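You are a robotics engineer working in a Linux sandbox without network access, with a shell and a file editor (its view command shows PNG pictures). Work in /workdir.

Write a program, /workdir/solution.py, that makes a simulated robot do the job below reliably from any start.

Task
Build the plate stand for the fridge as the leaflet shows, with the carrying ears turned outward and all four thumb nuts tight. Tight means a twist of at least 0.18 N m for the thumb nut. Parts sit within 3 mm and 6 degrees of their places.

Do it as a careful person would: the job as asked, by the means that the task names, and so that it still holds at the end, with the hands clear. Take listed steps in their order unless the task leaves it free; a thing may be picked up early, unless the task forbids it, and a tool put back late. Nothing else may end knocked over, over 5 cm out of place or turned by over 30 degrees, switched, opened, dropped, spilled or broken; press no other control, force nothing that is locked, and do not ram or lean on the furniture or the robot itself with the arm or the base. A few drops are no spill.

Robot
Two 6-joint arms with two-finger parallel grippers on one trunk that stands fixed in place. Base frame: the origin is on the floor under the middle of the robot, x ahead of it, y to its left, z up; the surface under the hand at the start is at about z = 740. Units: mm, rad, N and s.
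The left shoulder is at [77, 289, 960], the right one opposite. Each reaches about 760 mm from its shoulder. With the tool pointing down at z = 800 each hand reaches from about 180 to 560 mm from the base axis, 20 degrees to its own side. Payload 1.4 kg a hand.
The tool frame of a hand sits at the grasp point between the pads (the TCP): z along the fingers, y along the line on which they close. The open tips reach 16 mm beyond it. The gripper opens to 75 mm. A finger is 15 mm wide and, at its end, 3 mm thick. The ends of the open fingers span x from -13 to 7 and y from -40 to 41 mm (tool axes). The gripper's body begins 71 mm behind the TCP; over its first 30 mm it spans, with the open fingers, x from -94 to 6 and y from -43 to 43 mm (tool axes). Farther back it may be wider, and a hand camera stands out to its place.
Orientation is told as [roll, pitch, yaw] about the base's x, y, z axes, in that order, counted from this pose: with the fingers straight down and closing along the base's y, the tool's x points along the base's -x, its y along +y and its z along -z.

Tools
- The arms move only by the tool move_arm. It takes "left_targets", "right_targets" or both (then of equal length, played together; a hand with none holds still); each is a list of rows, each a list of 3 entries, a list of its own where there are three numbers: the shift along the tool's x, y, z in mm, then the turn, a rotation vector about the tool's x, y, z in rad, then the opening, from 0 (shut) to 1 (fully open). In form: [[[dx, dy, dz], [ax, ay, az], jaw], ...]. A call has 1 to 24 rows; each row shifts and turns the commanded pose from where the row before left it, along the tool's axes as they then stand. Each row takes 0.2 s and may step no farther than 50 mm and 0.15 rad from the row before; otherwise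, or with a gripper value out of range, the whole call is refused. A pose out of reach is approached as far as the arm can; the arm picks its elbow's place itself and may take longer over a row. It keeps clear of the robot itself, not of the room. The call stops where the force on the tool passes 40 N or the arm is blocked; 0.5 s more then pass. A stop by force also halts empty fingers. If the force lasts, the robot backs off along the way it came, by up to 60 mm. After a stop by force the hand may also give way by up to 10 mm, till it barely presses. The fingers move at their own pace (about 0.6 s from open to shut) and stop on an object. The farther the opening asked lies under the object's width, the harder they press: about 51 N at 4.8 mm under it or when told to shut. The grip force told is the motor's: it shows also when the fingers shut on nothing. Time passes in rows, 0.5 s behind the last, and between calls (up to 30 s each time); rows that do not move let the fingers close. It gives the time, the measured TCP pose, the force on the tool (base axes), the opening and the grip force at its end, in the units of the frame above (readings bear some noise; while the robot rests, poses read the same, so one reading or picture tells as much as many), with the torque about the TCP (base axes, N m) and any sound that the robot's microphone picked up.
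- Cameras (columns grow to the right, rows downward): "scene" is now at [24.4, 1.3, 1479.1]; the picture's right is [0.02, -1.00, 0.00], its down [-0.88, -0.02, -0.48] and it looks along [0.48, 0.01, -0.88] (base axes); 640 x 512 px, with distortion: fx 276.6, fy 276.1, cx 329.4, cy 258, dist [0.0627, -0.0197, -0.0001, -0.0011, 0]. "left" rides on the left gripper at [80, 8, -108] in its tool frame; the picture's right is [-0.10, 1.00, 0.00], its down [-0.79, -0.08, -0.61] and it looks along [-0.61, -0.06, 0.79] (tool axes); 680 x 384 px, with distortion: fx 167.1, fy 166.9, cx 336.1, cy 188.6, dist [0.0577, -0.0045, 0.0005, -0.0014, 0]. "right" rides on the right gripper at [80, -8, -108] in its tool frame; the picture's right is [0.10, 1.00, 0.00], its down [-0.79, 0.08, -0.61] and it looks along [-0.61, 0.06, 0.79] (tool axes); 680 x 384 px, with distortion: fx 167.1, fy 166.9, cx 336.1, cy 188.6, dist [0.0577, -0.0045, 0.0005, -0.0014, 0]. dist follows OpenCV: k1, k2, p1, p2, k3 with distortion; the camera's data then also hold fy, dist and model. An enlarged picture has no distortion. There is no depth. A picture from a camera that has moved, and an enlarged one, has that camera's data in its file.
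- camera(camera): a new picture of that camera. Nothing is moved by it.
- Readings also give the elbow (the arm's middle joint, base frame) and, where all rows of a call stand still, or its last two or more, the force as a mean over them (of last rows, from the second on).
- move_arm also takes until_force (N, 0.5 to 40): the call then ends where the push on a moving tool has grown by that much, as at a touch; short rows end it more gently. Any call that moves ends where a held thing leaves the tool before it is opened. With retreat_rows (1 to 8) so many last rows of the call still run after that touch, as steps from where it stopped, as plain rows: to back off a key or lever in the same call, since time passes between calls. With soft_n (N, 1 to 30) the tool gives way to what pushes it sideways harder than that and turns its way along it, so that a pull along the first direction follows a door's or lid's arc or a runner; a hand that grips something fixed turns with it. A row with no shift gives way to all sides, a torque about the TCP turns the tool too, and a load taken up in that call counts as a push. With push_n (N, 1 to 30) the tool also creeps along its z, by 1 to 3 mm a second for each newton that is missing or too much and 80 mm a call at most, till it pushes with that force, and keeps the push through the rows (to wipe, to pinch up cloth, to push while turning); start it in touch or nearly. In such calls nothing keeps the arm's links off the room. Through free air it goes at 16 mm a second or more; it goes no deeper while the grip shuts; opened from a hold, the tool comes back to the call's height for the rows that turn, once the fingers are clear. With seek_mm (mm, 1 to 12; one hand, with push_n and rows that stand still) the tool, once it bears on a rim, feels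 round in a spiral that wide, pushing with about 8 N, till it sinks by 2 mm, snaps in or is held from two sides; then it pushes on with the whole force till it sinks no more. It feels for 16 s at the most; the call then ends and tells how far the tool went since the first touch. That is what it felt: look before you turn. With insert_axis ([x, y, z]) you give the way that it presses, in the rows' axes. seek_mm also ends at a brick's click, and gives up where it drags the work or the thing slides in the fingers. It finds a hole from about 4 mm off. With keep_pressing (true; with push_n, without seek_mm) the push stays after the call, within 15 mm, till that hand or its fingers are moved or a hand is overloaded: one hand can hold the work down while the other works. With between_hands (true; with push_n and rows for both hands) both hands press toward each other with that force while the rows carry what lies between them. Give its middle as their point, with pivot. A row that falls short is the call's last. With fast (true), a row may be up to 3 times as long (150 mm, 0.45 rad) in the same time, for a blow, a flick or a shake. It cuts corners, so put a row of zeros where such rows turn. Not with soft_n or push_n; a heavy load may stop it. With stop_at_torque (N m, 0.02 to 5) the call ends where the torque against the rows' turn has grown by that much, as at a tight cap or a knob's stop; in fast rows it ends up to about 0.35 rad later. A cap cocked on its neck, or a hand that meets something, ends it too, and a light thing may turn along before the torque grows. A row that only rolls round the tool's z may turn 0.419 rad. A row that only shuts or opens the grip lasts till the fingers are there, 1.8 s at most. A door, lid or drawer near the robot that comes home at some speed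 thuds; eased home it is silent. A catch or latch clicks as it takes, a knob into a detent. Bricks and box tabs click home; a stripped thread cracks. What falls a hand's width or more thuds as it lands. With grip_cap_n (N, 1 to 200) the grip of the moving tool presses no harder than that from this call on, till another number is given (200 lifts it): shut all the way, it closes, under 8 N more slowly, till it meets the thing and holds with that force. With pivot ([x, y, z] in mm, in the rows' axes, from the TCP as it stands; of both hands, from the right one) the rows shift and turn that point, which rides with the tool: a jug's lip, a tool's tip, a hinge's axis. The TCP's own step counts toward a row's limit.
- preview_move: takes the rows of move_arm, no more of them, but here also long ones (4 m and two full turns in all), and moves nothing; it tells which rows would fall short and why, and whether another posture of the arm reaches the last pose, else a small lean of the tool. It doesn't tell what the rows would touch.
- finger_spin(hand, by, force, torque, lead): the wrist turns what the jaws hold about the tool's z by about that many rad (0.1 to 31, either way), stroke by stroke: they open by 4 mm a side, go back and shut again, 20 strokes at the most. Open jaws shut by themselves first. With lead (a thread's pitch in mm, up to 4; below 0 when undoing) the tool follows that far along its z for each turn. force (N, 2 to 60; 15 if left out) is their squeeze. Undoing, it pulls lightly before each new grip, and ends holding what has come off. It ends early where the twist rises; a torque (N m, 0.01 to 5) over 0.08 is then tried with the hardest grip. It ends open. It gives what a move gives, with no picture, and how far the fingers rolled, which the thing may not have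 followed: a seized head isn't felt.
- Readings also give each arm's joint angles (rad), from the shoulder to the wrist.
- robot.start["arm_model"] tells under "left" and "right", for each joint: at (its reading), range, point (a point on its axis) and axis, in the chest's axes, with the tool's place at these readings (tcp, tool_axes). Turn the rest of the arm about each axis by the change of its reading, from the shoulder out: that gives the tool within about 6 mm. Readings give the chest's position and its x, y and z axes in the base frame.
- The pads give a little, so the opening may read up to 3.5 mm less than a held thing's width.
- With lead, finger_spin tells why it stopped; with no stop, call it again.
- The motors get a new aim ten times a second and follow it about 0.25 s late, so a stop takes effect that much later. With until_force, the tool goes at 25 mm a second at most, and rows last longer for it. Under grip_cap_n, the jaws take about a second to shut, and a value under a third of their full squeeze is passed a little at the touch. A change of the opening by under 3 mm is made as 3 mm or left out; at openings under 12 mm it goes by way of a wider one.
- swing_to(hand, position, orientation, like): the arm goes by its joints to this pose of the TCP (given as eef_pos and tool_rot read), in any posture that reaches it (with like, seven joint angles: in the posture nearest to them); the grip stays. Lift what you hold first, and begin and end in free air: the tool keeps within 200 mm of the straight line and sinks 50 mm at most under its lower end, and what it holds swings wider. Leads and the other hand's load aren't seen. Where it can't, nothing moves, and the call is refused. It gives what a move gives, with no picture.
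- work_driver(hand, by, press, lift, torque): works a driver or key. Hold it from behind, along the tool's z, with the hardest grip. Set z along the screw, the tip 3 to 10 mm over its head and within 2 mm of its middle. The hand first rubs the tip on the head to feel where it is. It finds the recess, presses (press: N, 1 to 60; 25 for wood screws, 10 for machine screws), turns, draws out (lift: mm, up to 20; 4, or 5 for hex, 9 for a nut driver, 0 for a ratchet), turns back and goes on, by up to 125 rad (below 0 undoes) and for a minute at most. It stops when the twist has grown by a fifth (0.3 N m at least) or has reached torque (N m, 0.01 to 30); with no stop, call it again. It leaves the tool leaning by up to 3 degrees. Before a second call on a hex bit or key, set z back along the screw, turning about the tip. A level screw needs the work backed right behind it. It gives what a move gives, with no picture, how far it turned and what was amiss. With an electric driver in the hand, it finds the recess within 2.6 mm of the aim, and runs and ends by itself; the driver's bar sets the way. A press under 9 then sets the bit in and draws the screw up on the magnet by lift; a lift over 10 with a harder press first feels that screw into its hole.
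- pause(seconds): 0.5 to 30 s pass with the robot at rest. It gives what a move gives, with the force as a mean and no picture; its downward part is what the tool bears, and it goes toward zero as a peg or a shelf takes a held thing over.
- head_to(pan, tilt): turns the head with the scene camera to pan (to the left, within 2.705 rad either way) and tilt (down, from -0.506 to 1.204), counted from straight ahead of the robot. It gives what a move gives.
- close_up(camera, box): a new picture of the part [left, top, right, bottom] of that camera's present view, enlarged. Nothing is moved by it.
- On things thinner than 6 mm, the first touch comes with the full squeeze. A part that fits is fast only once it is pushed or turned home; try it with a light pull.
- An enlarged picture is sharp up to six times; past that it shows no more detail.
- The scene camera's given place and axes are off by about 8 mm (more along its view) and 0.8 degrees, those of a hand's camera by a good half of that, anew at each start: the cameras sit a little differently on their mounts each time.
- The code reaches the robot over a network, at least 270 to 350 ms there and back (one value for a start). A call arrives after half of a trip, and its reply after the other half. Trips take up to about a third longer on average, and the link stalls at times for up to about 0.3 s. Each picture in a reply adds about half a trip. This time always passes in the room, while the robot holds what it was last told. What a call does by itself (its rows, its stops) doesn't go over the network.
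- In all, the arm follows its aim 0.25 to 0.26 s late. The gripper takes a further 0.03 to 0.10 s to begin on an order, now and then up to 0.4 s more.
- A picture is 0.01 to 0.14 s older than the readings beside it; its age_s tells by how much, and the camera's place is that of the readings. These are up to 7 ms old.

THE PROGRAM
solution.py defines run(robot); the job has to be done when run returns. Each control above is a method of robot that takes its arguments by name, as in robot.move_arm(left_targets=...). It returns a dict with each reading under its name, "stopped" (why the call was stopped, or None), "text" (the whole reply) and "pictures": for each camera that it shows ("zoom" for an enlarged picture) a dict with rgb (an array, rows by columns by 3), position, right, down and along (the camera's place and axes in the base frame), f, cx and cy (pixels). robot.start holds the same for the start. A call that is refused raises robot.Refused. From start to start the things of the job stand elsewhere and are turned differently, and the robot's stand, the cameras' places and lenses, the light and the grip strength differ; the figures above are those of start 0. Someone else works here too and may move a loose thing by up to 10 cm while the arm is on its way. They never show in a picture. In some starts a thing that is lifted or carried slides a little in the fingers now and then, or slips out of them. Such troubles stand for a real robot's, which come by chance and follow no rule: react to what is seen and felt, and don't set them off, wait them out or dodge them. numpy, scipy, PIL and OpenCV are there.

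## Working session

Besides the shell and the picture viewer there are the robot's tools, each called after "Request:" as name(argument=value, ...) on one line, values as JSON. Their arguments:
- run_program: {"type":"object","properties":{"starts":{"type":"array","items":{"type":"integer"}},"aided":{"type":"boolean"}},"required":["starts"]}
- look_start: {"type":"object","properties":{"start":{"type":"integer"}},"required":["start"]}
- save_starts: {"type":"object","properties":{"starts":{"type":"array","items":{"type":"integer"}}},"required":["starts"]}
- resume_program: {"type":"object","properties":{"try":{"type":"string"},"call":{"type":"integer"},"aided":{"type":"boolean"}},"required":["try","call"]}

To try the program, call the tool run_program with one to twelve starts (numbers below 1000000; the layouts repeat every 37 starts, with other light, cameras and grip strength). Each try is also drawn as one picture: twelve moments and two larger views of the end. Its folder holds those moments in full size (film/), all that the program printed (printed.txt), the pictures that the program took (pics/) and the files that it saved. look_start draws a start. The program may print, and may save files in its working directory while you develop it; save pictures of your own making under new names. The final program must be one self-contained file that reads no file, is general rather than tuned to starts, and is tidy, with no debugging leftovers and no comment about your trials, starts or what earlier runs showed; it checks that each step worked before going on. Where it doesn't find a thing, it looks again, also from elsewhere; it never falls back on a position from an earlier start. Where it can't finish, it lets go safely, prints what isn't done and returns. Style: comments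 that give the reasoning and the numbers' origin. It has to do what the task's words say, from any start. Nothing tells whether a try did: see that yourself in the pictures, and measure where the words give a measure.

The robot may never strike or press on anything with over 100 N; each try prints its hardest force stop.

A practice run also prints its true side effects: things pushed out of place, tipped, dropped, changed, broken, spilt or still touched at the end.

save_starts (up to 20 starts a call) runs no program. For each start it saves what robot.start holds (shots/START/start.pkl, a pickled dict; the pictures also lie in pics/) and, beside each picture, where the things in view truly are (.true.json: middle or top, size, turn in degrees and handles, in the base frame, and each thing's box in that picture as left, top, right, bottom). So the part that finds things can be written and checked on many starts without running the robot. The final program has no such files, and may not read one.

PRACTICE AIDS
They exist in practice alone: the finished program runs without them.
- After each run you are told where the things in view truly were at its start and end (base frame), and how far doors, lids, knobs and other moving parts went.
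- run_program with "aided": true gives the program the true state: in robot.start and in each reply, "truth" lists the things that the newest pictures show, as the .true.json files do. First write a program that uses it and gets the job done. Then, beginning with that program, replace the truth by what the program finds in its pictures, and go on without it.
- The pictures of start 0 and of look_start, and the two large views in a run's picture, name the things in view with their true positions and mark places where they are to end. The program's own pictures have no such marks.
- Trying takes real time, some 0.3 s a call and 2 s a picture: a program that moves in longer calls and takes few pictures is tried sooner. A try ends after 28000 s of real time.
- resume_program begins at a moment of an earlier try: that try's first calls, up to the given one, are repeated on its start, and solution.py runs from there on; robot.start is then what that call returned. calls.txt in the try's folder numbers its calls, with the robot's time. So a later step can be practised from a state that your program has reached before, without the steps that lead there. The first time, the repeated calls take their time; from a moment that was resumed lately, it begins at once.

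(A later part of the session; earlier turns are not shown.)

Request:
run_program(starts=[147,112,114,115,116,118,119,120,121,123,124,125])

```text
start 147: the program ran to its end; ended at 1966 s after 778 calls; force stops 0; side effects: none; picture: runs/035_start147/film.png
truly, at the start (base frame, mm): plate stand base middle [372.0, 82.0, 836.0], turned 44.0 degrees; plate ring middle [327.0, -249.0, 755.0], turned 21.0 degrees; plate bar middle [363.0, 417.0, 762.0], turned -94.0 degrees; plate bar middle [417.0, 413.0, 762.0], turned -94.0 degrees; plate bar middle [471.0, 409.0, 762.0], turned -94.0 degrees; plate bar middle [596.0, 460.0, 746.0], turned 88.0 degrees; carrying ear middle [265.0, 457.0, 762.0], turned 168.0 degrees; carrying ear middle [254.0, 342.0, 762.0], turned -17.0 degrees; short sleeve middle [598.0, -191.0, 769.0], turned -81.0 degrees; long sleeve middle [535.0, -149.0, 787.0], turned -90.0 degrees; short sleeve middle [474.0, -83.0, 748.0], turned 0.0 degrees; long sleeve middle [535.0, -203.0, 787.0], turned -90.0 degrees; short sleeve middle [500.0, -257.0, 777.0], turned -168.0 degrees; long sleeve middle [535.0, -257.0, 787.0], turned -90.0 degrees; short sleeve middle [625.0, -285.0, 769.0], turned 93.0 degrees; long sleeve middle [535.0, -311.0, 787.0], turned -90.0 degrees
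truly, at the end (base frame, mm): plate stand base middle [316.0, 71.0, 836.0], turned 73.0 degrees; plate ring middle [316.0, 70.0, 765.0], turned 129.0 degrees; plate bar middle [273.0, 85.0, 822.0], turned 73.0 degrees; plate bar middle [359.0, 58.0, 822.0], turned -107.0 degrees; plate bar middle [274.0, 84.0, 910.0], turned 73.0 degrees; plate bar middle [359.0, 57.0, 910.0], turned -107.0 degrees; carrying ear middle [355.0, 196.0, 922.0], turned 162.0 degrees; carrying ear middle [278.0, -53.0, 922.0], turned -18.0 degrees; long sleeve middle [394.0, 172.0, 865.0], turned -31.0 degrees; short sleeve middle [308.0, 199.0, 787.0], turned -162.0 degrees; long sleeve middle [309.0, 199.0, 865.0], turned -46.0 degrees; short sleeve middle [394.0, 172.0, 787.0], turned -155.0 degrees; long sleeve middle [325.0, -57.0, 865.0], turned -46.0 degrees; short sleeve middle [238.0, -31.0, 787.0], turned 151.0 degrees; long sleeve middle [238.0, -30.0, 865.0], turned -32.0 degrees; thumb nut middle [308.0, 199.0, 926.0], turned -172.0 degrees
Setback: the base has been moved.
A thumb nut is tight, with a twist of 0.33 N m or more.
A thumb nut is tight, with a twist of 0.25 N m or more.
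A thumb nut is tight, with a twist of 0.30 N m or more.
Setback: the thumb nut can't be passed from hand to hand.
A thumb nut is tight, with a twist of 0.28 N m or more.
The plate stand is built, and its four thumb nuts are tight.

start 112: the program ran to its end; ended at 1778 s after 675 calls; force stops 0; side effects: none; picture: runs/035_start112/film.png
truly, at the start (base frame, mm): plate stand base middle [445.0, -89.0, 836.0], turned -165.0 degrees; plate ring middle [355.0, -400.0, 755.0], turned -90.0 degrees; plate bar middle [435.0, 251.0, 762.0], turned -87.0 degrees; plate bar middle [489.0, 254.0, 762.0], turned -87.0 degrees; plate bar middle [542.0, 256.0, 762.0], turned -87.0 degrees; plate bar middle [596.0, 258.0, 762.0], turned -87.0 degrees; carrying ear middle [345.0, 320.0, 764.0], turned -88.0 degrees; carrying ear middle [349.0, 113.0, 759.0], turned 132.0 degrees; short sleeve middle [679.0, -357.0, 769.0], turned 36.0 degrees; long sleeve middle [585.0, -299.0, 787.0], turned -90.0 degrees; short sleeve middle [669.0, -271.0, 769.0], turned -123.0 degrees; long sleeve middle [585.0, -353.0, 787.0], turned -90.0 degrees; short sleeve middle [636.0, -379.0, 769.0], turned -162.0 degrees; long sleeve middle [585.0, -407.0, 787.0], turned -90.0 degrees; short sleeve middle [532.0, -441.0, 777.0], turned -174.0 degrees; long sleeve middle [585.0, -461.0, 787.0], turned -90.0 degrees
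truly, at the end (base frame, mm): plate stand base middle [324.0, -39.0, 836.0], turned 94.0 degrees; plate ring middle [324.0, -38.0, 765.0], turned 35.0 degrees; plate bar middle [279.0, -41.0, 822.0], turned 94.0 degrees; plate bar middle [279.0, -41.0, 910.0], turned 94.0 degrees; plate bar middle [369.0, -35.0, 822.0], turned -86.0 degrees; plate bar middle [368.0, -37.0, 910.0], turned -86.0 degrees; carrying ear middle [315.0, 91.0, 922.0], turned -177.0 degrees; carrying ear middle [334.0, -169.0, 922.0], turned 4.0 degrees; short sleeve middle [360.0, 84.0, 787.0], turned 103.0 degrees; long sleeve middle [360.0, 84.0, 865.0], turned -42.0 degrees; short sleeve middle [270.0, 78.0, 787.0], turned 0.0 degrees; long sleeve middle [377.0, -155.0, 865.0], turned -41.0 degrees; short sleeve middle [287.0, -162.0, 787.0], turned -143.0 degrees; long sleeve middle [270.0, 77.0, 865.0], turned 3.0 degrees; short sleeve middle [378.0, -155.0, 787.0], turned 84.0 degrees; long sleeve middle [287.0, -161.0, 865.0], turned -11.0 degrees
A thumb nut is tight, with a twist of 0.29 N m or more.
A thumb nut is tight, with a twist of 0.30 N m or more.
A thumb nut is tight, with a twist of 0.27 N m or more.
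A thumb nut is tight, with a twist of 0.29 N m or more.
The plate stand is built, and its four thumb nuts are tight.

start 114: the program ran to its end; ended at 2112 s after 787 calls; force stops 0; side effects: none; picture: runs/035_start114/film.png
truly, at the start (base frame, mm): plate stand base middle [437.0, -23.0, 836.0], turned 155.0 degrees; plate ring middle [305.0, -350.0, 755.0], turned -90.0 degrees; plate bar middle [353.0, 266.0, 762.0], turned -90.0 degrees; plate bar middle [407.0, 266.0, 762.0], turned -90.0 degrees; plate bar middle [611.0, 343.0, 746.0], turned 78.0 degrees; plate bar middle [515.0, 266.0, 762.0], turned -90.0 degrees; carrying ear middle [265.0, 348.0, 761.0], turned 3.0 degrees; carrying ear middle [256.0, 248.0, 762.0], turned 107.0 degrees; short sleeve middle [561.0, -185.0, 769.0], turned 65.0 degrees; long sleeve middle [535.0, -249.0, 787.0], turned -90.0 degrees; short sleeve middle [609.0, -294.0, 769.0], turned 133.0 degrees; long sleeve middle [535.0, -303.0, 787.0], turned -90.0 degrees; short sleeve middle [495.0, -396.0, 777.0], turned 121.0 degrees; long sleeve middle [535.0, -357.0, 787.0], turned -90.0 degrees; short sleeve middle [618.0, -386.0, 769.0], turned -101.0 degrees; long sleeve middle [535.0, -411.0, 787.0], turned -90.0 degrees
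truly, at the end (base frame, mm): plate stand base middle [302.0, -48.0, 836.0], turned 93.0 degrees; plate ring middle [302.0, -48.0, 765.0], turned -15.0 degrees; plate bar middle [347.0, -46.0, 822.0], turned 93.0 degrees; plate bar middle [258.0, -49.0, 822.0], turned 93.0 degrees; plate bar middle [347.0, -46.0, 910.0], turned -87.0 degrees; plate bar middle [258.0, -50.0, 910.0], turned 93.0 degrees; carrying ear middle [309.0, -179.0, 922.0], turned 3.0 degrees; carrying ear middle [295.0, 81.0, 922.0], turned -176.0 degrees; short sleeve middle [353.0, -166.0, 787.0], turned 82.0 degrees; long sleeve middle [263.0, -170.0, 865.0], turned -88.0 degrees; short sleeve middle [341.0, 74.0, 787.0], turned -91.0 degrees; long sleeve middle [252.0, 70.0, 865.0], turned 102.0 degrees; short sleeve middle [252.0, 69.0, 787.0], turned -173.0 degrees; long sleeve middle [342.0, 74.0, 865.0], turned -28.0 degrees; short sleeve middle [263.0, -171.0, 787.0], turned -66.0 degrees; long sleeve middle [352.0, -166.0, 865.0], turned -102.0 degrees
Setback: the short sleeve isn't where it was.
Setback: the bar can't be taken as it lies.
Setback: the bar isn't where it was.
Setback: the bar can't be taken as it lies.
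Setback: the bar isn't where it was.
Setback: the ear isn't in the hand as it should be.
Setback: the ear isn't in the hand as it should be.
A thumb nut is tight, with a twist of 0.23 N m or more.
A thumb nut is tight, with a twist of 0.32 N m or more.
A thumb nut is tight, with a twist of 0.30 N m or more.
A thumb nut is tight, with a twist of 0.28 N m or more.
The plate stand is built, and its four thumb nuts are tight.

start 115: the program ran to its end; ended at 1790 s after 707 calls; force stops 0; side effects: none; picture: runs/035_start115/film.png
truly, at the start (base frame, mm): plate stand base middle [463.0, -53.0, 836.0], turned 155.0 degrees; plate ring middle [300.0, -479.0, 755.0], turned -152.0 degrees; plate bar middle [401.0, 236.0, 762.0], turned -90.0 degrees; plate bar middle [455.0, 236.0, 762.0], turned -90.0 degrees; plate bar middle [509.0, 236.0, 762.0], turned -90.0 degrees; plate bar middle [645.0, 274.0, 754.0], turned -117.0 degrees; carrying ear middle [314.0, 308.0, 764.0], turned -90.0 degrees; carrying ear middle [311.0, 167.0, 764.0], turned -17.0 degrees; short sleeve middle [578.0, -279.0, 769.0], turned 45.0 degrees; long sleeve middle [535.0, -299.0, 787.0], turned -90.0 degrees; short sleeve middle [600.0, -236.0, 769.0], turned -63.0 degrees; long sleeve middle [535.0, -353.0, 787.0], turned -90.0 degrees; short sleeve middle [471.0, -427.0, 777.0], turned 127.0 degrees; long sleeve middle [535.0, -407.0, 787.0], turned -90.0 degrees; short sleeve middle [475.0, -461.0, 777.0], turned -90.0 degrees; long sleeve middle [535.0, -461.0, 787.0], turned -90.0 degrees
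truly, at the end (base frame, mm): plate stand base middle [287.0, -60.0, 836.0], turned 94.0 degrees; plate ring middle [287.0, -60.0, 765.0], turned -61.0 degrees; plate bar middle [243.0, -63.0, 910.0], turned 94.0 degrees; plate bar middle [332.0, -56.0, 822.0], turned 94.0 degrees; plate bar middle [243.0, -63.0, 822.0], turned 94.0 degrees; plate bar middle [332.0, -57.0, 910.0], turned 94.0 degrees; carrying ear middle [278.0, 69.0, 922.0], turned -176.0 degrees; carrying ear middle [296.0, -191.0, 922.0], turned 4.0 degrees; short sleeve middle [323.0, 63.0, 787.0], turned 157.0 degrees; long sleeve middle [234.0, 57.0, 865.0], turned -56.0 degrees; short sleeve middle [251.0, -183.0, 787.0], turned 67.0 degrees; long sleeve middle [324.0, 63.0, 865.0], turned -11.0 degrees; short sleeve middle [340.0, -177.0, 787.0], turned 176.0 degrees; long sleeve middle [341.0, -176.0, 865.0], turned -71.0 degrees; short sleeve middle [233.0, 56.0, 787.0], turned -31.0 degrees; long sleeve middle [251.0, -183.0, 865.0], turned -37.0 degrees
Setback: a move was stopped: stopped in row 21 (right hand): the held thing left the tool; the commanded pose is now the measured one.
Setback: a move was stopped: stopped in row 18 (right hand): the held thing left the tool; the commanded pose is now the measured one.
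A thumb nut is tight, with a twist of 0.31 N m or more.
A thumb nut is tight, with a twist of 0.33 N m or more.
A thumb nut is tight, with a twist of 0.29 N m or more.
A thumb nut is tight, with a twist of 0.37 N m or more.
The plate stand is built, and its four thumb nuts are tight.

start 116: the program ran to its end; ended at 1976 s after 713 calls; force stops 0; side effects: none; picture: runs/035_start116/film.png
truly, at the start (base frame, mm): plate stand base middle [371.0, -28.0, 836.0], turned -6.0 degrees; plate ring middle [258.0, -422.0, 755.0], turned -44.0 degrees; plate bar middle [321.0, 298.0, 762.0], turned -89.0 degrees; plate bar middle [375.0, 299.0, 762.0], turned -89.0 degrees; plate bar middle [429.0, 300.0, 762.0], turned -89.0 degrees; plate bar middle [522.0, 287.0, 746.0], turned -88.0 degrees; carrying ear middle [234.0, 369.0, 764.0], turned -89.0 degrees; carrying ear middle [236.0, 225.0, 764.0], turned -89.0 degrees; short sleeve middle [530.0, -167.0, 769.0], turned 21.0 degrees; long sleeve middle [480.0, -255.0, 787.0], turned -89.0 degrees; short sleeve middle [478.0, -170.0, 769.0], turned 156.0 degrees; long sleeve middle [481.0, -309.0, 787.0], turned -89.0 degrees; short sleeve middle [636.0, -358.0, 769.0], turned 66.0 degrees; long sleeve middle [482.0, -363.0, 787.0], turned -89.0 degrees; short sleeve middle [571.0, -408.0, 769.0], turned 0.0 degrees; long sleeve middle [483.0, -417.0, 787.0], turned -89.0 degrees
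truly, at the end (base frame, mm): plate stand base middle [323.0, -34.0, 836.0], turned -87.0 degrees; plate ring middle [323.0, -34.0, 765.0], turned 94.0 degrees; plate bar middle [278.0, -36.0, 822.0], turned 93.0 degrees; plate bar middle [369.0, -32.0, 910.0], turned 93.0 degrees; plate bar middle [369.0, -33.0, 822.0], turned 93.0 degrees; plate bar middle [279.0, -37.0, 910.0], turned 93.0 degrees; carrying ear middle [331.0, -165.0, 922.0], turned 2.0 degrees; carrying ear middle [317.0, 95.0, 922.0], turned -177.0 degrees; short sleeve middle [362.0, 88.0, 787.0], turned 155.0 degrees; long sleeve middle [285.0, -156.0, 865.0], turned -41.0 degrees; short sleeve middle [272.0, 83.0, 787.0], turned -14.0 degrees; long sleeve middle [362.0, 88.0, 865.0], turned -40.0 degrees; short sleeve middle [284.0, -156.0, 787.0], turned 86.0 degrees; long sleeve middle [273.0, 83.0, 865.0], turned -40.0 degrees; short sleeve middle [375.0, -152.0, 787.0], turned -108.0 degrees; long sleeve middle [374.0, -152.0, 865.0], turned -55.0 degrees
Setback: a move was stopped: stopped in row 14 (right hand): the held thing left the tool; the commanded pose is now the measured one.
Setback: a move was stopped: stopped in row 5 (left hand): the held thing left the tool; the commanded pose is now the measured one.
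A thumb nut is tight, with a twist of 0.36 N m or more.
A thumb nut is tight, with a twist of 0.29 N m or more.
A thumb nut is tight, with a twist of 0.32 N m or more.
A thumb nut is tight, with a twist of 0.33 N m or more.
The plate stand is built, and its four thumb nuts are tight.

start 118: the program ran to its end; ended at 1788 s after 695 calls; force stops 0; side effects: none; picture: runs/035_start118/film.png
truly, at the start (base frame, mm): plate stand base middle [490.0, -63.0, 836.0], turned 167.0 degrees; plate ring middle [347.0, -505.0, 754.0], turned -31.0 degrees; plate bar middle [439.0, 233.0, 762.0], turned -95.0 degrees; plate bar middle [493.0, 228.0, 762.0], turned -95.0 degrees; plate bar middle [547.0, 223.0, 762.0], turned -95.0 degrees; plate bar middle [600.0, 218.0, 762.0], turned -95.0 degrees; carrying ear middle [360.0, 313.0, 764.0], turned -95.0 degrees; carrying ear middle [348.0, 156.0, 764.0], turned 113.0 degrees; short sleeve middle [647.0, -325.0, 769.0], turned -124.0 degrees; long sleeve middle [585.0, -299.0, 787.0], turned -90.0 degrees; short sleeve middle [551.0, -320.0, 777.0], turned 166.0 degrees; long sleeve middle [585.0, -353.0, 787.0], turned -90.0 degrees; short sleeve middle [525.0, -407.0, 777.0], turned -90.0 degrees; long sleeve middle [585.0, -407.0, 787.0], turned -90.0 degrees; short sleeve middle [705.0, -420.0, 769.0], turned -72.0 degrees; long sleeve middle [585.0, -461.0, 787.0], turned -90.0 degrees
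truly, at the end (base frame, mm): plate stand base middle [343.0, -81.0, 836.0], turned 105.0 degrees; plate ring middle [343.0, -82.0, 765.0], turned 103.0 degrees; plate bar middle [387.0, -69.0, 822.0], turned -75.0 degrees; plate bar middle [300.0, -92.0, 822.0], turned 106.0 degrees; plate bar middle [300.0, -93.0, 910.0], turned -75.0 degrees; plate bar middle [387.0, -70.0, 910.0], turned -75.0 degrees; carrying ear middle [309.0, 45.0, 922.0], turned -165.0 degrees; carrying ear middle [378.0, -206.0, 922.0], turned 15.0 degrees; short sleeve middle [355.0, 47.0, 787.0], turned -106.0 degrees; long sleeve middle [418.0, -185.0, 865.0], turned -75.0 degrees; short sleeve middle [418.0, -185.0, 787.0], turned 64.0 degrees; long sleeve middle [268.0, 23.0, 865.0], turned -30.0 degrees; short sleeve middle [268.0, 23.0, 787.0], turned -32.0 degrees; long sleeve middle [331.0, -209.0, 865.0], turned -54.0 degrees; short sleeve middle [331.0, -208.0, 787.0], turned 46.0 degrees; long sleeve middle [355.0, 47.0, 865.0], turned -75.0 degrees
Setback: the right hand doesn't get to its grip.
A thumb nut is tight, with a twist of 0.30 N m or more.
A thumb nut is tight, with a twist of 0.28 N m or more.
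A thumb nut is tight, with a twist of 0.28 N m or more.
A thumb nut is tight, with a twist of 0.28 N m or more.
The plate stand is built, and its four thumb nuts are tight.

start 119: the program ran to its end; ended at 2150 s after 798 calls; force stops 0; side effects: none; picture: runs/035_start119/film.png
truly, at the start (base frame, mm): plate stand base middle [409.0, 44.0, 836.0], turned 3.0 degrees; plate ring middle [290.0, -317.0, 755.0], turned 165.0 degrees; plate bar middle [374.0, 376.0, 762.0], turned -81.0 degrees; plate bar middle [427.0, 384.0, 762.0], turned -81.0 degrees; plate bar middle [481.0, 393.0, 762.0], turned -81.0 degrees; plate bar middle [534.0, 402.0, 762.0], turned -81.0 degrees; carrying ear middle [288.0, 444.0, 764.0], turned -71.0 degrees; carrying ear middle [308.0, 244.0, 761.0], turned 156.0 degrees; short sleeve middle [525.0, -108.0, 769.0], turned -128.0 degrees; long sleeve middle [520.0, -155.0, 787.0], turned -87.0 degrees; short sleeve middle [494.0, -71.0, 769.0], turned 91.0 degrees; long sleeve middle [522.0, -209.0, 787.0], turned -87.0 degrees; long sleeve middle [525.0, -263.0, 787.0], turned -87.0 degrees; short sleeve middle [611.0, -296.0, 769.0], turned -102.0 degrees; long sleeve middle [527.0, -317.0, 787.0], turned -87.0 degrees; thumb nut middle [327.0, -211.0, 755.0], turned -10.0 degrees
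truly, at the end (base frame, mm): plate stand base middle [318.0, 34.0, 836.0], turned -100.0 degrees; plate ring middle [319.0, 34.0, 765.0], turned -163.0 degrees; plate bar middle [363.0, 26.0, 910.0], turned 80.0 degrees; plate bar middle [362.0, 25.0, 822.0], turned -100.0 degrees; plate bar middle [275.0, 43.0, 822.0], turned 80.0 degrees; plate bar middle [275.0, 43.0, 910.0], turned -100.0 degrees; carrying ear middle [342.0, 162.0, 922.0], turned 169.0 degrees; carrying ear middle [296.0, -94.0, 922.0], turned -12.0 degrees; short sleeve middle [384.0, 144.0, 787.0], turned -114.0 degrees; long sleeve middle [384.0, 144.0, 865.0], turned -37.0 degrees; short sleeve middle [252.0, -76.0, 787.0], turned -114.0 degrees; long sleeve middle [297.0, 160.0, 865.0], turned -38.0 degrees; short sleeve middle [296.0, 160.0, 787.0], turned 114.0 degrees; long sleeve middle [253.0, -75.0, 865.0], turned -37.0 degrees; short sleeve middle [340.0, -92.0, 787.0], turned -65.0 degrees; long sleeve middle [341.0, -92.0, 865.0], turned -51.0 degrees
Setback: a move was stopped: stopped in row 6 (left hand): the held thing left the tool; the commanded pose is now the measured one.
Setback: the thumb nut isn't in the hand as it should be.
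A thumb nut is tight, with a twist of 0.30 N m or more.
A thumb nut is tight, with a twist of 0.29 N m or more.
Setback: the thumb nut can't be taken as it lies.
A thumb nut is tight, with a twist of 0.28 N m or more.
A thumb nut is tight, with a twist of 0.30 N m or more.
The plate stand is built, and its four thumb nuts are tight.

start 120: the program ran to its end; ended at 2207 s after 866 calls; force stops 0; side effects: none; picture: runs/035_start120/film.png
truly, at the start (base frame, mm): plate stand base middle [410.0, -39.0, 836.0], turned -88.0 degrees; plate ring middle [245.0, -275.0, 755.0], turned 19.0 degrees; plate bar middle [329.0, 291.0, 762.0], turned -85.0 degrees; plate bar middle [382.0, 296.0, 762.0], turned -85.0 degrees; plate bar middle [436.0, 301.0, 762.0], turned -85.0 degrees; plate bar middle [490.0, 306.0, 762.0], turned -85.0 degrees; carrying ear middle [216.0, 367.0, 764.0], turned 144.0 degrees; carrying ear middle [259.0, 140.0, 755.0], turned 4.0 degrees; short sleeve middle [437.0, -296.0, 777.0], turned -9.0 degrees; long sleeve middle [485.0, -249.0, 787.0], turned -90.0 degrees; short sleeve middle [619.0, -267.0, 769.0], turned 172.0 degrees; long sleeve middle [485.0, -303.0, 787.0], turned -90.0 degrees; short sleeve middle [662.0, -344.0, 769.0], turned 149.0 degrees; long sleeve middle [485.0, -357.0, 787.0], turned -90.0 degrees; short sleeve middle [564.0, -385.0, 769.0], turned -140.0 degrees; long sleeve middle [485.0, -411.0, 787.0], turned -90.0 degrees
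truly, at the end (base frame, mm): plate stand base middle [327.0, -39.0, 836.0], turned -89.0 degrees; plate ring middle [328.0, -38.0, 765.0], turned -99.0 degrees; plate bar middle [283.0, -39.0, 910.0], turned 91.0 degrees; plate bar middle [372.0, -39.0, 822.0], turned 91.0 degrees; plate bar middle [283.0, -39.0, 822.0], turned 91.0 degrees; plate bar middle [373.0, -38.0, 910.0], turned 91.0 degrees; carrying ear middle [325.0, 91.0, 922.0], turned -179.0 degrees; carrying ear middle [331.0, -168.0, 922.0], turned 0.0 degrees; short sleeve middle [374.0, -157.0, 787.0], turned -115.0 degrees; long sleeve middle [369.0, 82.0, 865.0], turned -43.0 degrees; short sleeve middle [280.0, 80.0, 787.0], turned -142.0 degrees; long sleeve middle [280.0, 81.0, 865.0], turned -43.0 degrees; short sleeve middle [370.0, 82.0, 787.0], turned -142.0 degrees; long sleeve middle [375.0, -157.0, 865.0], turned -73.0 degrees; short sleeve middle [284.0, -159.0, 787.0], turned -121.0 degrees; long sleeve middle [285.0, -159.0, 865.0], turned -58.0 degrees
Setback: the short sleeve doesn't go on.
Setback: the ear isn't in its place.
A thumb nut is tight, with a twist of 0.28 N m or more.
A thumb nut is tight, with a twist of 0.31 N m or more.
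A thumb nut is tight, with a twist of 0.30 N m or more.
A thumb nut is tight, with a twist of 0.28 N m or more.
The plate stand is built, and its four thumb nuts are tight.

start 121: the program ran to its end; ended at 1928 s after 738 calls; force stops 0; side effects: none; picture: runs/035_start121/film.png
truly, at the start (base frame, mm): plate stand base middle [426.0, -54.0, 836.0], turned 16.0 degrees; plate ring middle [295.0, -389.0, 755.0], turned 86.0 degrees; plate bar middle [378.0, 299.0, 762.0], turned -93.0 degrees; plate bar middle [432.0, 296.0, 762.0], turned -93.0 degrees; plate bar middle [486.0, 293.0, 762.0], turned -93.0 degrees; plate bar middle [566.0, 276.0, 757.0], turned -84.0 degrees; carrying ear middle [296.0, 376.0, 764.0], turned -93.0 degrees; carrying ear middle [288.0, 232.0, 764.0], turned -93.0 degrees; short sleeve middle [665.0, -281.0, 769.0], turned 180.0 degrees; long sleeve middle [535.0, -249.0, 787.0], turned -90.0 degrees; short sleeve middle [571.0, -196.0, 769.0], turned -57.0 degrees; long sleeve middle [535.0, -303.0, 787.0], turned -90.0 degrees; short sleeve middle [672.0, -411.0, 769.0], turned -51.0 degrees; long sleeve middle [535.0, -357.0, 787.0], turned -90.0 degrees; short sleeve middle [498.0, -354.0, 777.0], turned -124.0 degrees; long sleeve middle [535.0, -411.0, 787.0], turned -90.0 degrees
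truly, at the end (base frame, mm): plate stand base middle [298.0, -28.0, 836.0], turned 87.0 degrees; plate ring middle [297.0, -29.0, 765.0], turned 100.0 degrees; plate bar middle [253.0, -27.0, 822.0], turned 88.0 degrees; plate bar middle [343.0, -30.0, 822.0], turned 88.0 degrees; plate bar middle [253.0, -25.0, 910.0], turned 87.0 degrees; plate bar middle [343.0, -31.0, 910.0], turned -93.0 degrees; carrying ear middle [305.0, 101.0, 922.0], turned 177.0 degrees; carrying ear middle [291.0, -158.0, 922.0], turned -4.0 degrees; short sleeve middle [348.0, 89.0, 787.0], turned -88.0 degrees; long sleeve middle [349.0, 89.0, 865.0], turned -32.0 degrees; short sleeve middle [247.0, -146.0, 787.0], turned 91.0 degrees; long sleeve middle [259.0, 94.0, 865.0], turned -17.0 degrees; short sleeve middle [258.0, 94.0, 787.0], turned 35.0 degrees; long sleeve middle [248.0, -146.0, 865.0], turned -47.0 degrees; short sleeve middle [337.0, -150.0, 787.0], turned -98.0 degrees; long sleeve middle [337.0, -150.0, 865.0], turned -61.0 degrees
Setback: the bar is stuck on its way down.
A thumb nut is tight, with a twist of 0.30 N m or more.
A thumb nut is tight, with a twist of 0.28 N m or more.
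A thumb nut is tight, with a twist of 0.31 N m or more.
A thumb nut is tight, with a twist of 0.30 N m or more.
The plate stand is built, and its four thumb nuts are tight.

start 123: the program ran to its end; ended at 1892 s after 729 calls; force stops 0; side effects: none; picture: runs/035_start123/film.png
truly, at the start (base frame, mm): plate stand base middle [426.0, 50.0, 836.0], turned 4.0 degrees; plate ring middle [295.0, -239.0, 755.0], turned 145.0 degrees; plate bar middle [398.0, 374.0, 762.0], turned -71.0 degrees; plate bar middle [449.0, 392.0, 762.0], turned -71.0 degrees; plate bar middle [500.0, 409.0, 762.0], turned -71.0 degrees; plate bar middle [603.0, 459.0, 746.0], turned 107.0 degrees; carrying ear middle [296.0, 406.0, 764.0], turned 72.0 degrees; carrying ear middle [361.0, 240.0, 762.0], turned -105.0 degrees; short sleeve middle [562.0, -66.0, 769.0], turned -28.0 degrees; long sleeve middle [535.0, -149.0, 787.0], turned -90.0 degrees; short sleeve middle [488.0, -75.0, 769.0], turned 109.0 degrees; long sleeve middle [535.0, -203.0, 787.0], turned -90.0 degrees; short sleeve middle [475.0, -257.0, 777.0], turned -90.0 degrees; long sleeve middle [535.0, -257.0, 787.0], turned -90.0 degrees; short sleeve middle [664.0, -264.0, 769.0], turned 123.0 degrees; long sleeve middle [535.0, -311.0, 787.0], turned -90.0 degrees
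truly, at the end (base frame, mm): plate stand base middle [310.0, 58.0, 836.0], turned -87.0 degrees; plate ring middle [309.0, 59.0, 765.0], turned -170.0 degrees; plate bar middle [264.0, 55.0, 822.0], turned 93.0 degrees; plate bar middle [354.0, 61.0, 822.0], turned 93.0 degrees; plate bar middle [355.0, 60.0, 910.0], turned -87.0 degrees; plate bar middle [266.0, 56.0, 910.0], turned 93.0 degrees; carrying ear middle [317.0, -72.0, 922.0], turned 2.0 degrees; carrying ear middle [303.0, 187.0, 922.0], turned -177.0 degrees; short sleeve middle [347.0, 180.0, 787.0], turned -3.0 degrees; long sleeve middle [361.0, -59.0, 865.0], turned -27.0 degrees; short sleeve middle [361.0, -59.0, 787.0], turned -97.0 degrees; long sleeve middle [272.0, -64.0, 865.0], turned -57.0 degrees; short sleeve middle [271.0, -64.0, 787.0], turned 86.0 degrees; long sleeve middle [258.0, 176.0, 865.0], turned -13.0 degrees; short sleeve middle [258.0, 175.0, 787.0], turned 172.0 degrees; long sleeve middle [348.0, 180.0, 865.0], turned -27.0 degrees
Setback: the right hand doesn't get to its grip.
Setback: a move was stopped: stopped in row 6 (left hand): the held thing left the tool; the commanded pose is now the measured one.
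A thumb nut is tight, with a twist of 0.30 N m or more.
A thumb nut is tight, with a twist of 0.30 N m or more.
A thumb nut is tight, with a twist of 0.28 N m or more.
A thumb nut is tight, with a twist of 0.28 N m or more.
The plate stand is built, and its four thumb nuts are tight.

start 124: the program ran to its end; ended at 2111 s after 832 calls; force stops 0; side effects: none; picture: runs/035_start124/film.png
truly, at the start (base frame, mm): plate stand base middle [441.0, 54.0, 836.0], turned 162.0 degrees; plate ring middle [347.0, -223.0, 755.0], turned -2.0 degrees; plate bar middle [464.0, 387.0, 762.0], turned -85.0 degrees; plate bar middle [518.0, 391.0, 762.0], turned -85.0 degrees; plate bar middle [572.0, 396.0, 762.0], turned -85.0 degrees; plate bar middle [707.0, 448.0, 746.0], turned 120.0 degrees; carrying ear middle [393.0, 373.0, 764.0], turned -59.0 degrees; carrying ear middle [378.0, 223.0, 753.0], turned -157.0 degrees; short sleeve middle [656.0, -100.0, 769.0], turned -170.0 degrees; long sleeve middle [585.0, -149.0, 787.0], turned -90.0 degrees; short sleeve middle [636.0, -47.0, 769.0], turned 96.0 degrees; long sleeve middle [585.0, -203.0, 787.0], turned -90.0 degrees; short sleeve middle [544.0, -257.0, 777.0], turned -62.0 degrees; long sleeve middle [585.0, -257.0, 787.0], turned -90.0 degrees; short sleeve middle [525.0, -311.0, 777.0], turned -90.0 degrees; long sleeve middle [585.0, -311.0, 787.0], turned -90.0 degrees
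truly, at the end (base frame, mm): plate stand base middle [325.0, 39.0, 836.0], turned 91.0 degrees; plate ring middle [325.0, 39.0, 765.0], turned 41.0 degrees; plate bar middle [370.0, 40.0, 822.0], turned 91.0 degrees; plate bar middle [280.0, 39.0, 822.0], turned -89.0 degrees; plate bar middle [281.0, 38.0, 910.0], turned 91.0 degrees; plate bar middle [370.0, 39.0, 910.0], turned 90.0 degrees; carrying ear middle [325.0, 169.0, 922.0], turned -180.0 degrees; carrying ear middle [326.0, -91.0, 922.0], turned -1.0 degrees; short sleeve middle [279.0, 159.0, 787.0], turned -80.0 degrees; long sleeve middle [371.0, -80.0, 865.0], turned -29.0 degrees; short sleeve middle [369.0, 159.0, 787.0], turned 164.0 degrees; long sleeve middle [369.0, 159.0, 865.0], turned -29.0 degrees; short sleeve middle [370.0, -81.0, 787.0], turned 103.0 degrees; long sleeve middle [281.0, -81.0, 865.0], turned -59.0 degrees; short sleeve middle [281.0, -82.0, 787.0], turned -70.0 degrees; long sleeve middle [279.0, 158.0, 865.0], turned 1.0 degrees
Setback: the right hand doesn't get to its grip.
Setback: the bar catches on a rod's shoulder.
Setback: the bar isn't in the hand as it should be.
Setback: the ear can't be passed from hand to hand.
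Setback: the thumb nut isn't in the hand as it should be.
A thumb nut is tight, with a twist of 0.29 N m or more.
A thumb nut is tight, with a twist of 0.37 N m or more.
Setback: the thumb nut isn't where it was.
A thumb nut is tight, with a twist of 0.31 N m or more.
A thumb nut is tight, with a twist of 0.28 N m or more.
The plate stand is built, and its four thumb nuts are tight.

start 125: the program ran to its end; ended at 2209 s after 626 calls; force stops 0; side effects: none; picture: runs/035_start125/film.png
truly, at the start (base frame, mm): plate stand base middle [411.0, -60.0, 836.0], turned -157.0 degrees; plate ring middle [257.0, -352.0, 755.0], turned -90.0 degrees; plate bar middle [324.0, 281.0, 762.0], turned -83.0 degrees; plate bar middle [378.0, 287.0, 762.0], turned -83.0 degrees; plate bar middle [431.0, 293.0, 762.0], turned -83.0 degrees; plate bar middle [485.0, 300.0, 762.0], turned -83.0 degrees; carrying ear middle [235.0, 308.0, 764.0], turned 167.0 degrees; carrying ear middle [228.0, 139.0, 758.0], turned 53.0 degrees; short sleeve middle [581.0, -281.0, 769.0], turned -109.0 degrees; long sleeve middle [486.0, -250.0, 787.0], turned -90.0 degrees; short sleeve middle [442.0, -187.0, 748.0], turned -179.0 degrees; long sleeve middle [487.0, -304.0, 787.0], turned -90.0 degrees; short sleeve middle [440.0, -340.0, 777.0], turned 111.0 degrees; long sleeve middle [487.0, -358.0, 787.0], turned -90.0 degrees; short sleeve middle [654.0, -386.0, 769.0], turned 16.0 degrees; long sleeve middle [487.0, -412.0, 787.0], turned -90.0 degrees
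truly, at the end (base frame, mm): plate stand base middle [313.0, -38.0, 836.0], turned -95.0 degrees; plate ring middle [314.0, -38.0, 765.0], turned -41.0 degrees; plate bar middle [324.0, 281.0, 762.0], turned -83.0 degrees; plate bar middle [378.0, 287.0, 762.0], turned -83.0 degrees; plate bar middle [431.0, 293.0, 762.0], turned -83.0 degrees; plate bar middle [485.0, 300.0, 762.0], turned -83.0 degrees; carrying ear middle [235.0, 308.0, 764.0], turned 167.0 degrees; carrying ear middle [228.0, 139.0, 758.0], turned 53.0 degrees; short sleeve middle [347.0, -161.0, 787.0], turned -111.0 degrees; long sleeve middle [486.0, -250.0, 787.0], turned -90.0 degrees; short sleeve middle [442.0, -187.0, 748.0], turned -179.0 degrees; long sleeve middle [487.0, -304.0, 787.0], turned -90.0 degrees; short sleeve middle [370.0, 77.0, 787.0], turned 136.0 degrees; long sleeve middle [487.0, -358.0, 787.0], turned -90.0 degrees; short sleeve middle [280.0, 86.0, 787.0], turned -112.0 degrees; long sleeve middle [487.0, -412.0, 787.0], turned -90.0 degrees
Setback: the ring isn't in the hand as it should be.
Setback: a move was stopped: stopped in row 20 (right hand): the held thing left the tool; the commanded pose is now the measured one.
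Setback: the base has been moved.
Setback: no short sleeve can be found and taken.
Setback: no short sleeve can be found and taken.
Setback: no short sleeve can be found and taken.
Setback: no short sleeve can be found and taken.
Setback: no short sleeve can be found and taken.
Setback: no short sleeve can be found and taken.
Setback: no short sleeve can be found and taken.
Setback: no short sleeve can be found and taken.
Setback: no short sleeve can be found and taken.
Setback: no short sleeve can be found and taken.
Setback: no short sleeve can be found and taken.
Setback: no short sleeve can be found and taken.
Setback: no short sleeve can be found and taken.
Setback: no short sleeve can be found and taken.
Setback: no short sleeve can be found and taken.
Setback: no short sleeve can be found and taken.
Setback: no short sleeve can be found and taken.
Setback: no short sleeve can be found and taken.
Setback: no short sleeve can be found and taken.
Setback: no short sleeve can be found and taken.
Setback: no short sleeve can be found and taken.
Setback: no short sleeve can be found and taken.
Setback: no short sleeve can be found and taken.
Setback: no short sleeve can be found and taken.
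Setback: no short sleeve can be found and taken.
Setback: no short sleeve can be found and taken.
Setback: no short sleeve can be found and taken.
Not finished, as the short sleeve gets no nearer to its place. Still to fit: 1 x short sleeve, 2 x bar, 4 x long sleeve, 2 x bar, 2 x ear, 4 x thumb nut.
```

```bash
cd /workdir && export OMP_NUM_THREADS=1 && cat t_end.py && python t_end.py 035; ls runs/035_start125 runs/035_start125/pics | head -20; ls runs/035_start125/pics | wc -l; grep -c . runs/035_start125/calls.txt; grep -il "thud" runs/035_*/calls.txt
```

```text
import glob,cv2,numpy as np,sys,json
ims=[]
for r in sorted(glob.glob(f'runs/{sys.argv[1]}_start*'),key=lambda r:int(r.split('start')[1])):
    fs=sorted(glob.glob(r+'/pics/*zoom.png'))
    if len(fs)<10: continue
    f=fs[-2]; im=cv2.imread(f); ims.append(cv2.putText(im[90:500,:].copy(),r.split('start')[1],(5,25),0,0.9,(0,255,255),2))
h,w=ims[0].shape[:2]; M=np.zeros((h*((len(ims)+3)//4),w*4,3),np.uint8)
for n,i in enumerate(ims): M[n//4*h:n//4*h+i.shape[0],n%4*w:n%4*w+i.shape[1]]=i[:h,:w]
cv2.imwrite('o.png',cv2.resize(M,None,fx=0.78,fy=0.78,interpolation=cv2.INTER_AREA)); print(M.shape)
(1230, 2560, 3)
runs/035_start125:
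calls.txt
film
film.png
pics
printed.txt
solution.py

runs/035_start125/pics:
000_left.json
000_left.png
000_right.json
000_right.png
000_scene.json
000_scene.png
008_zoom.json
008_zoom.png
009_zoom.json
009_zoom.png
010_zoom.json
554
626
```

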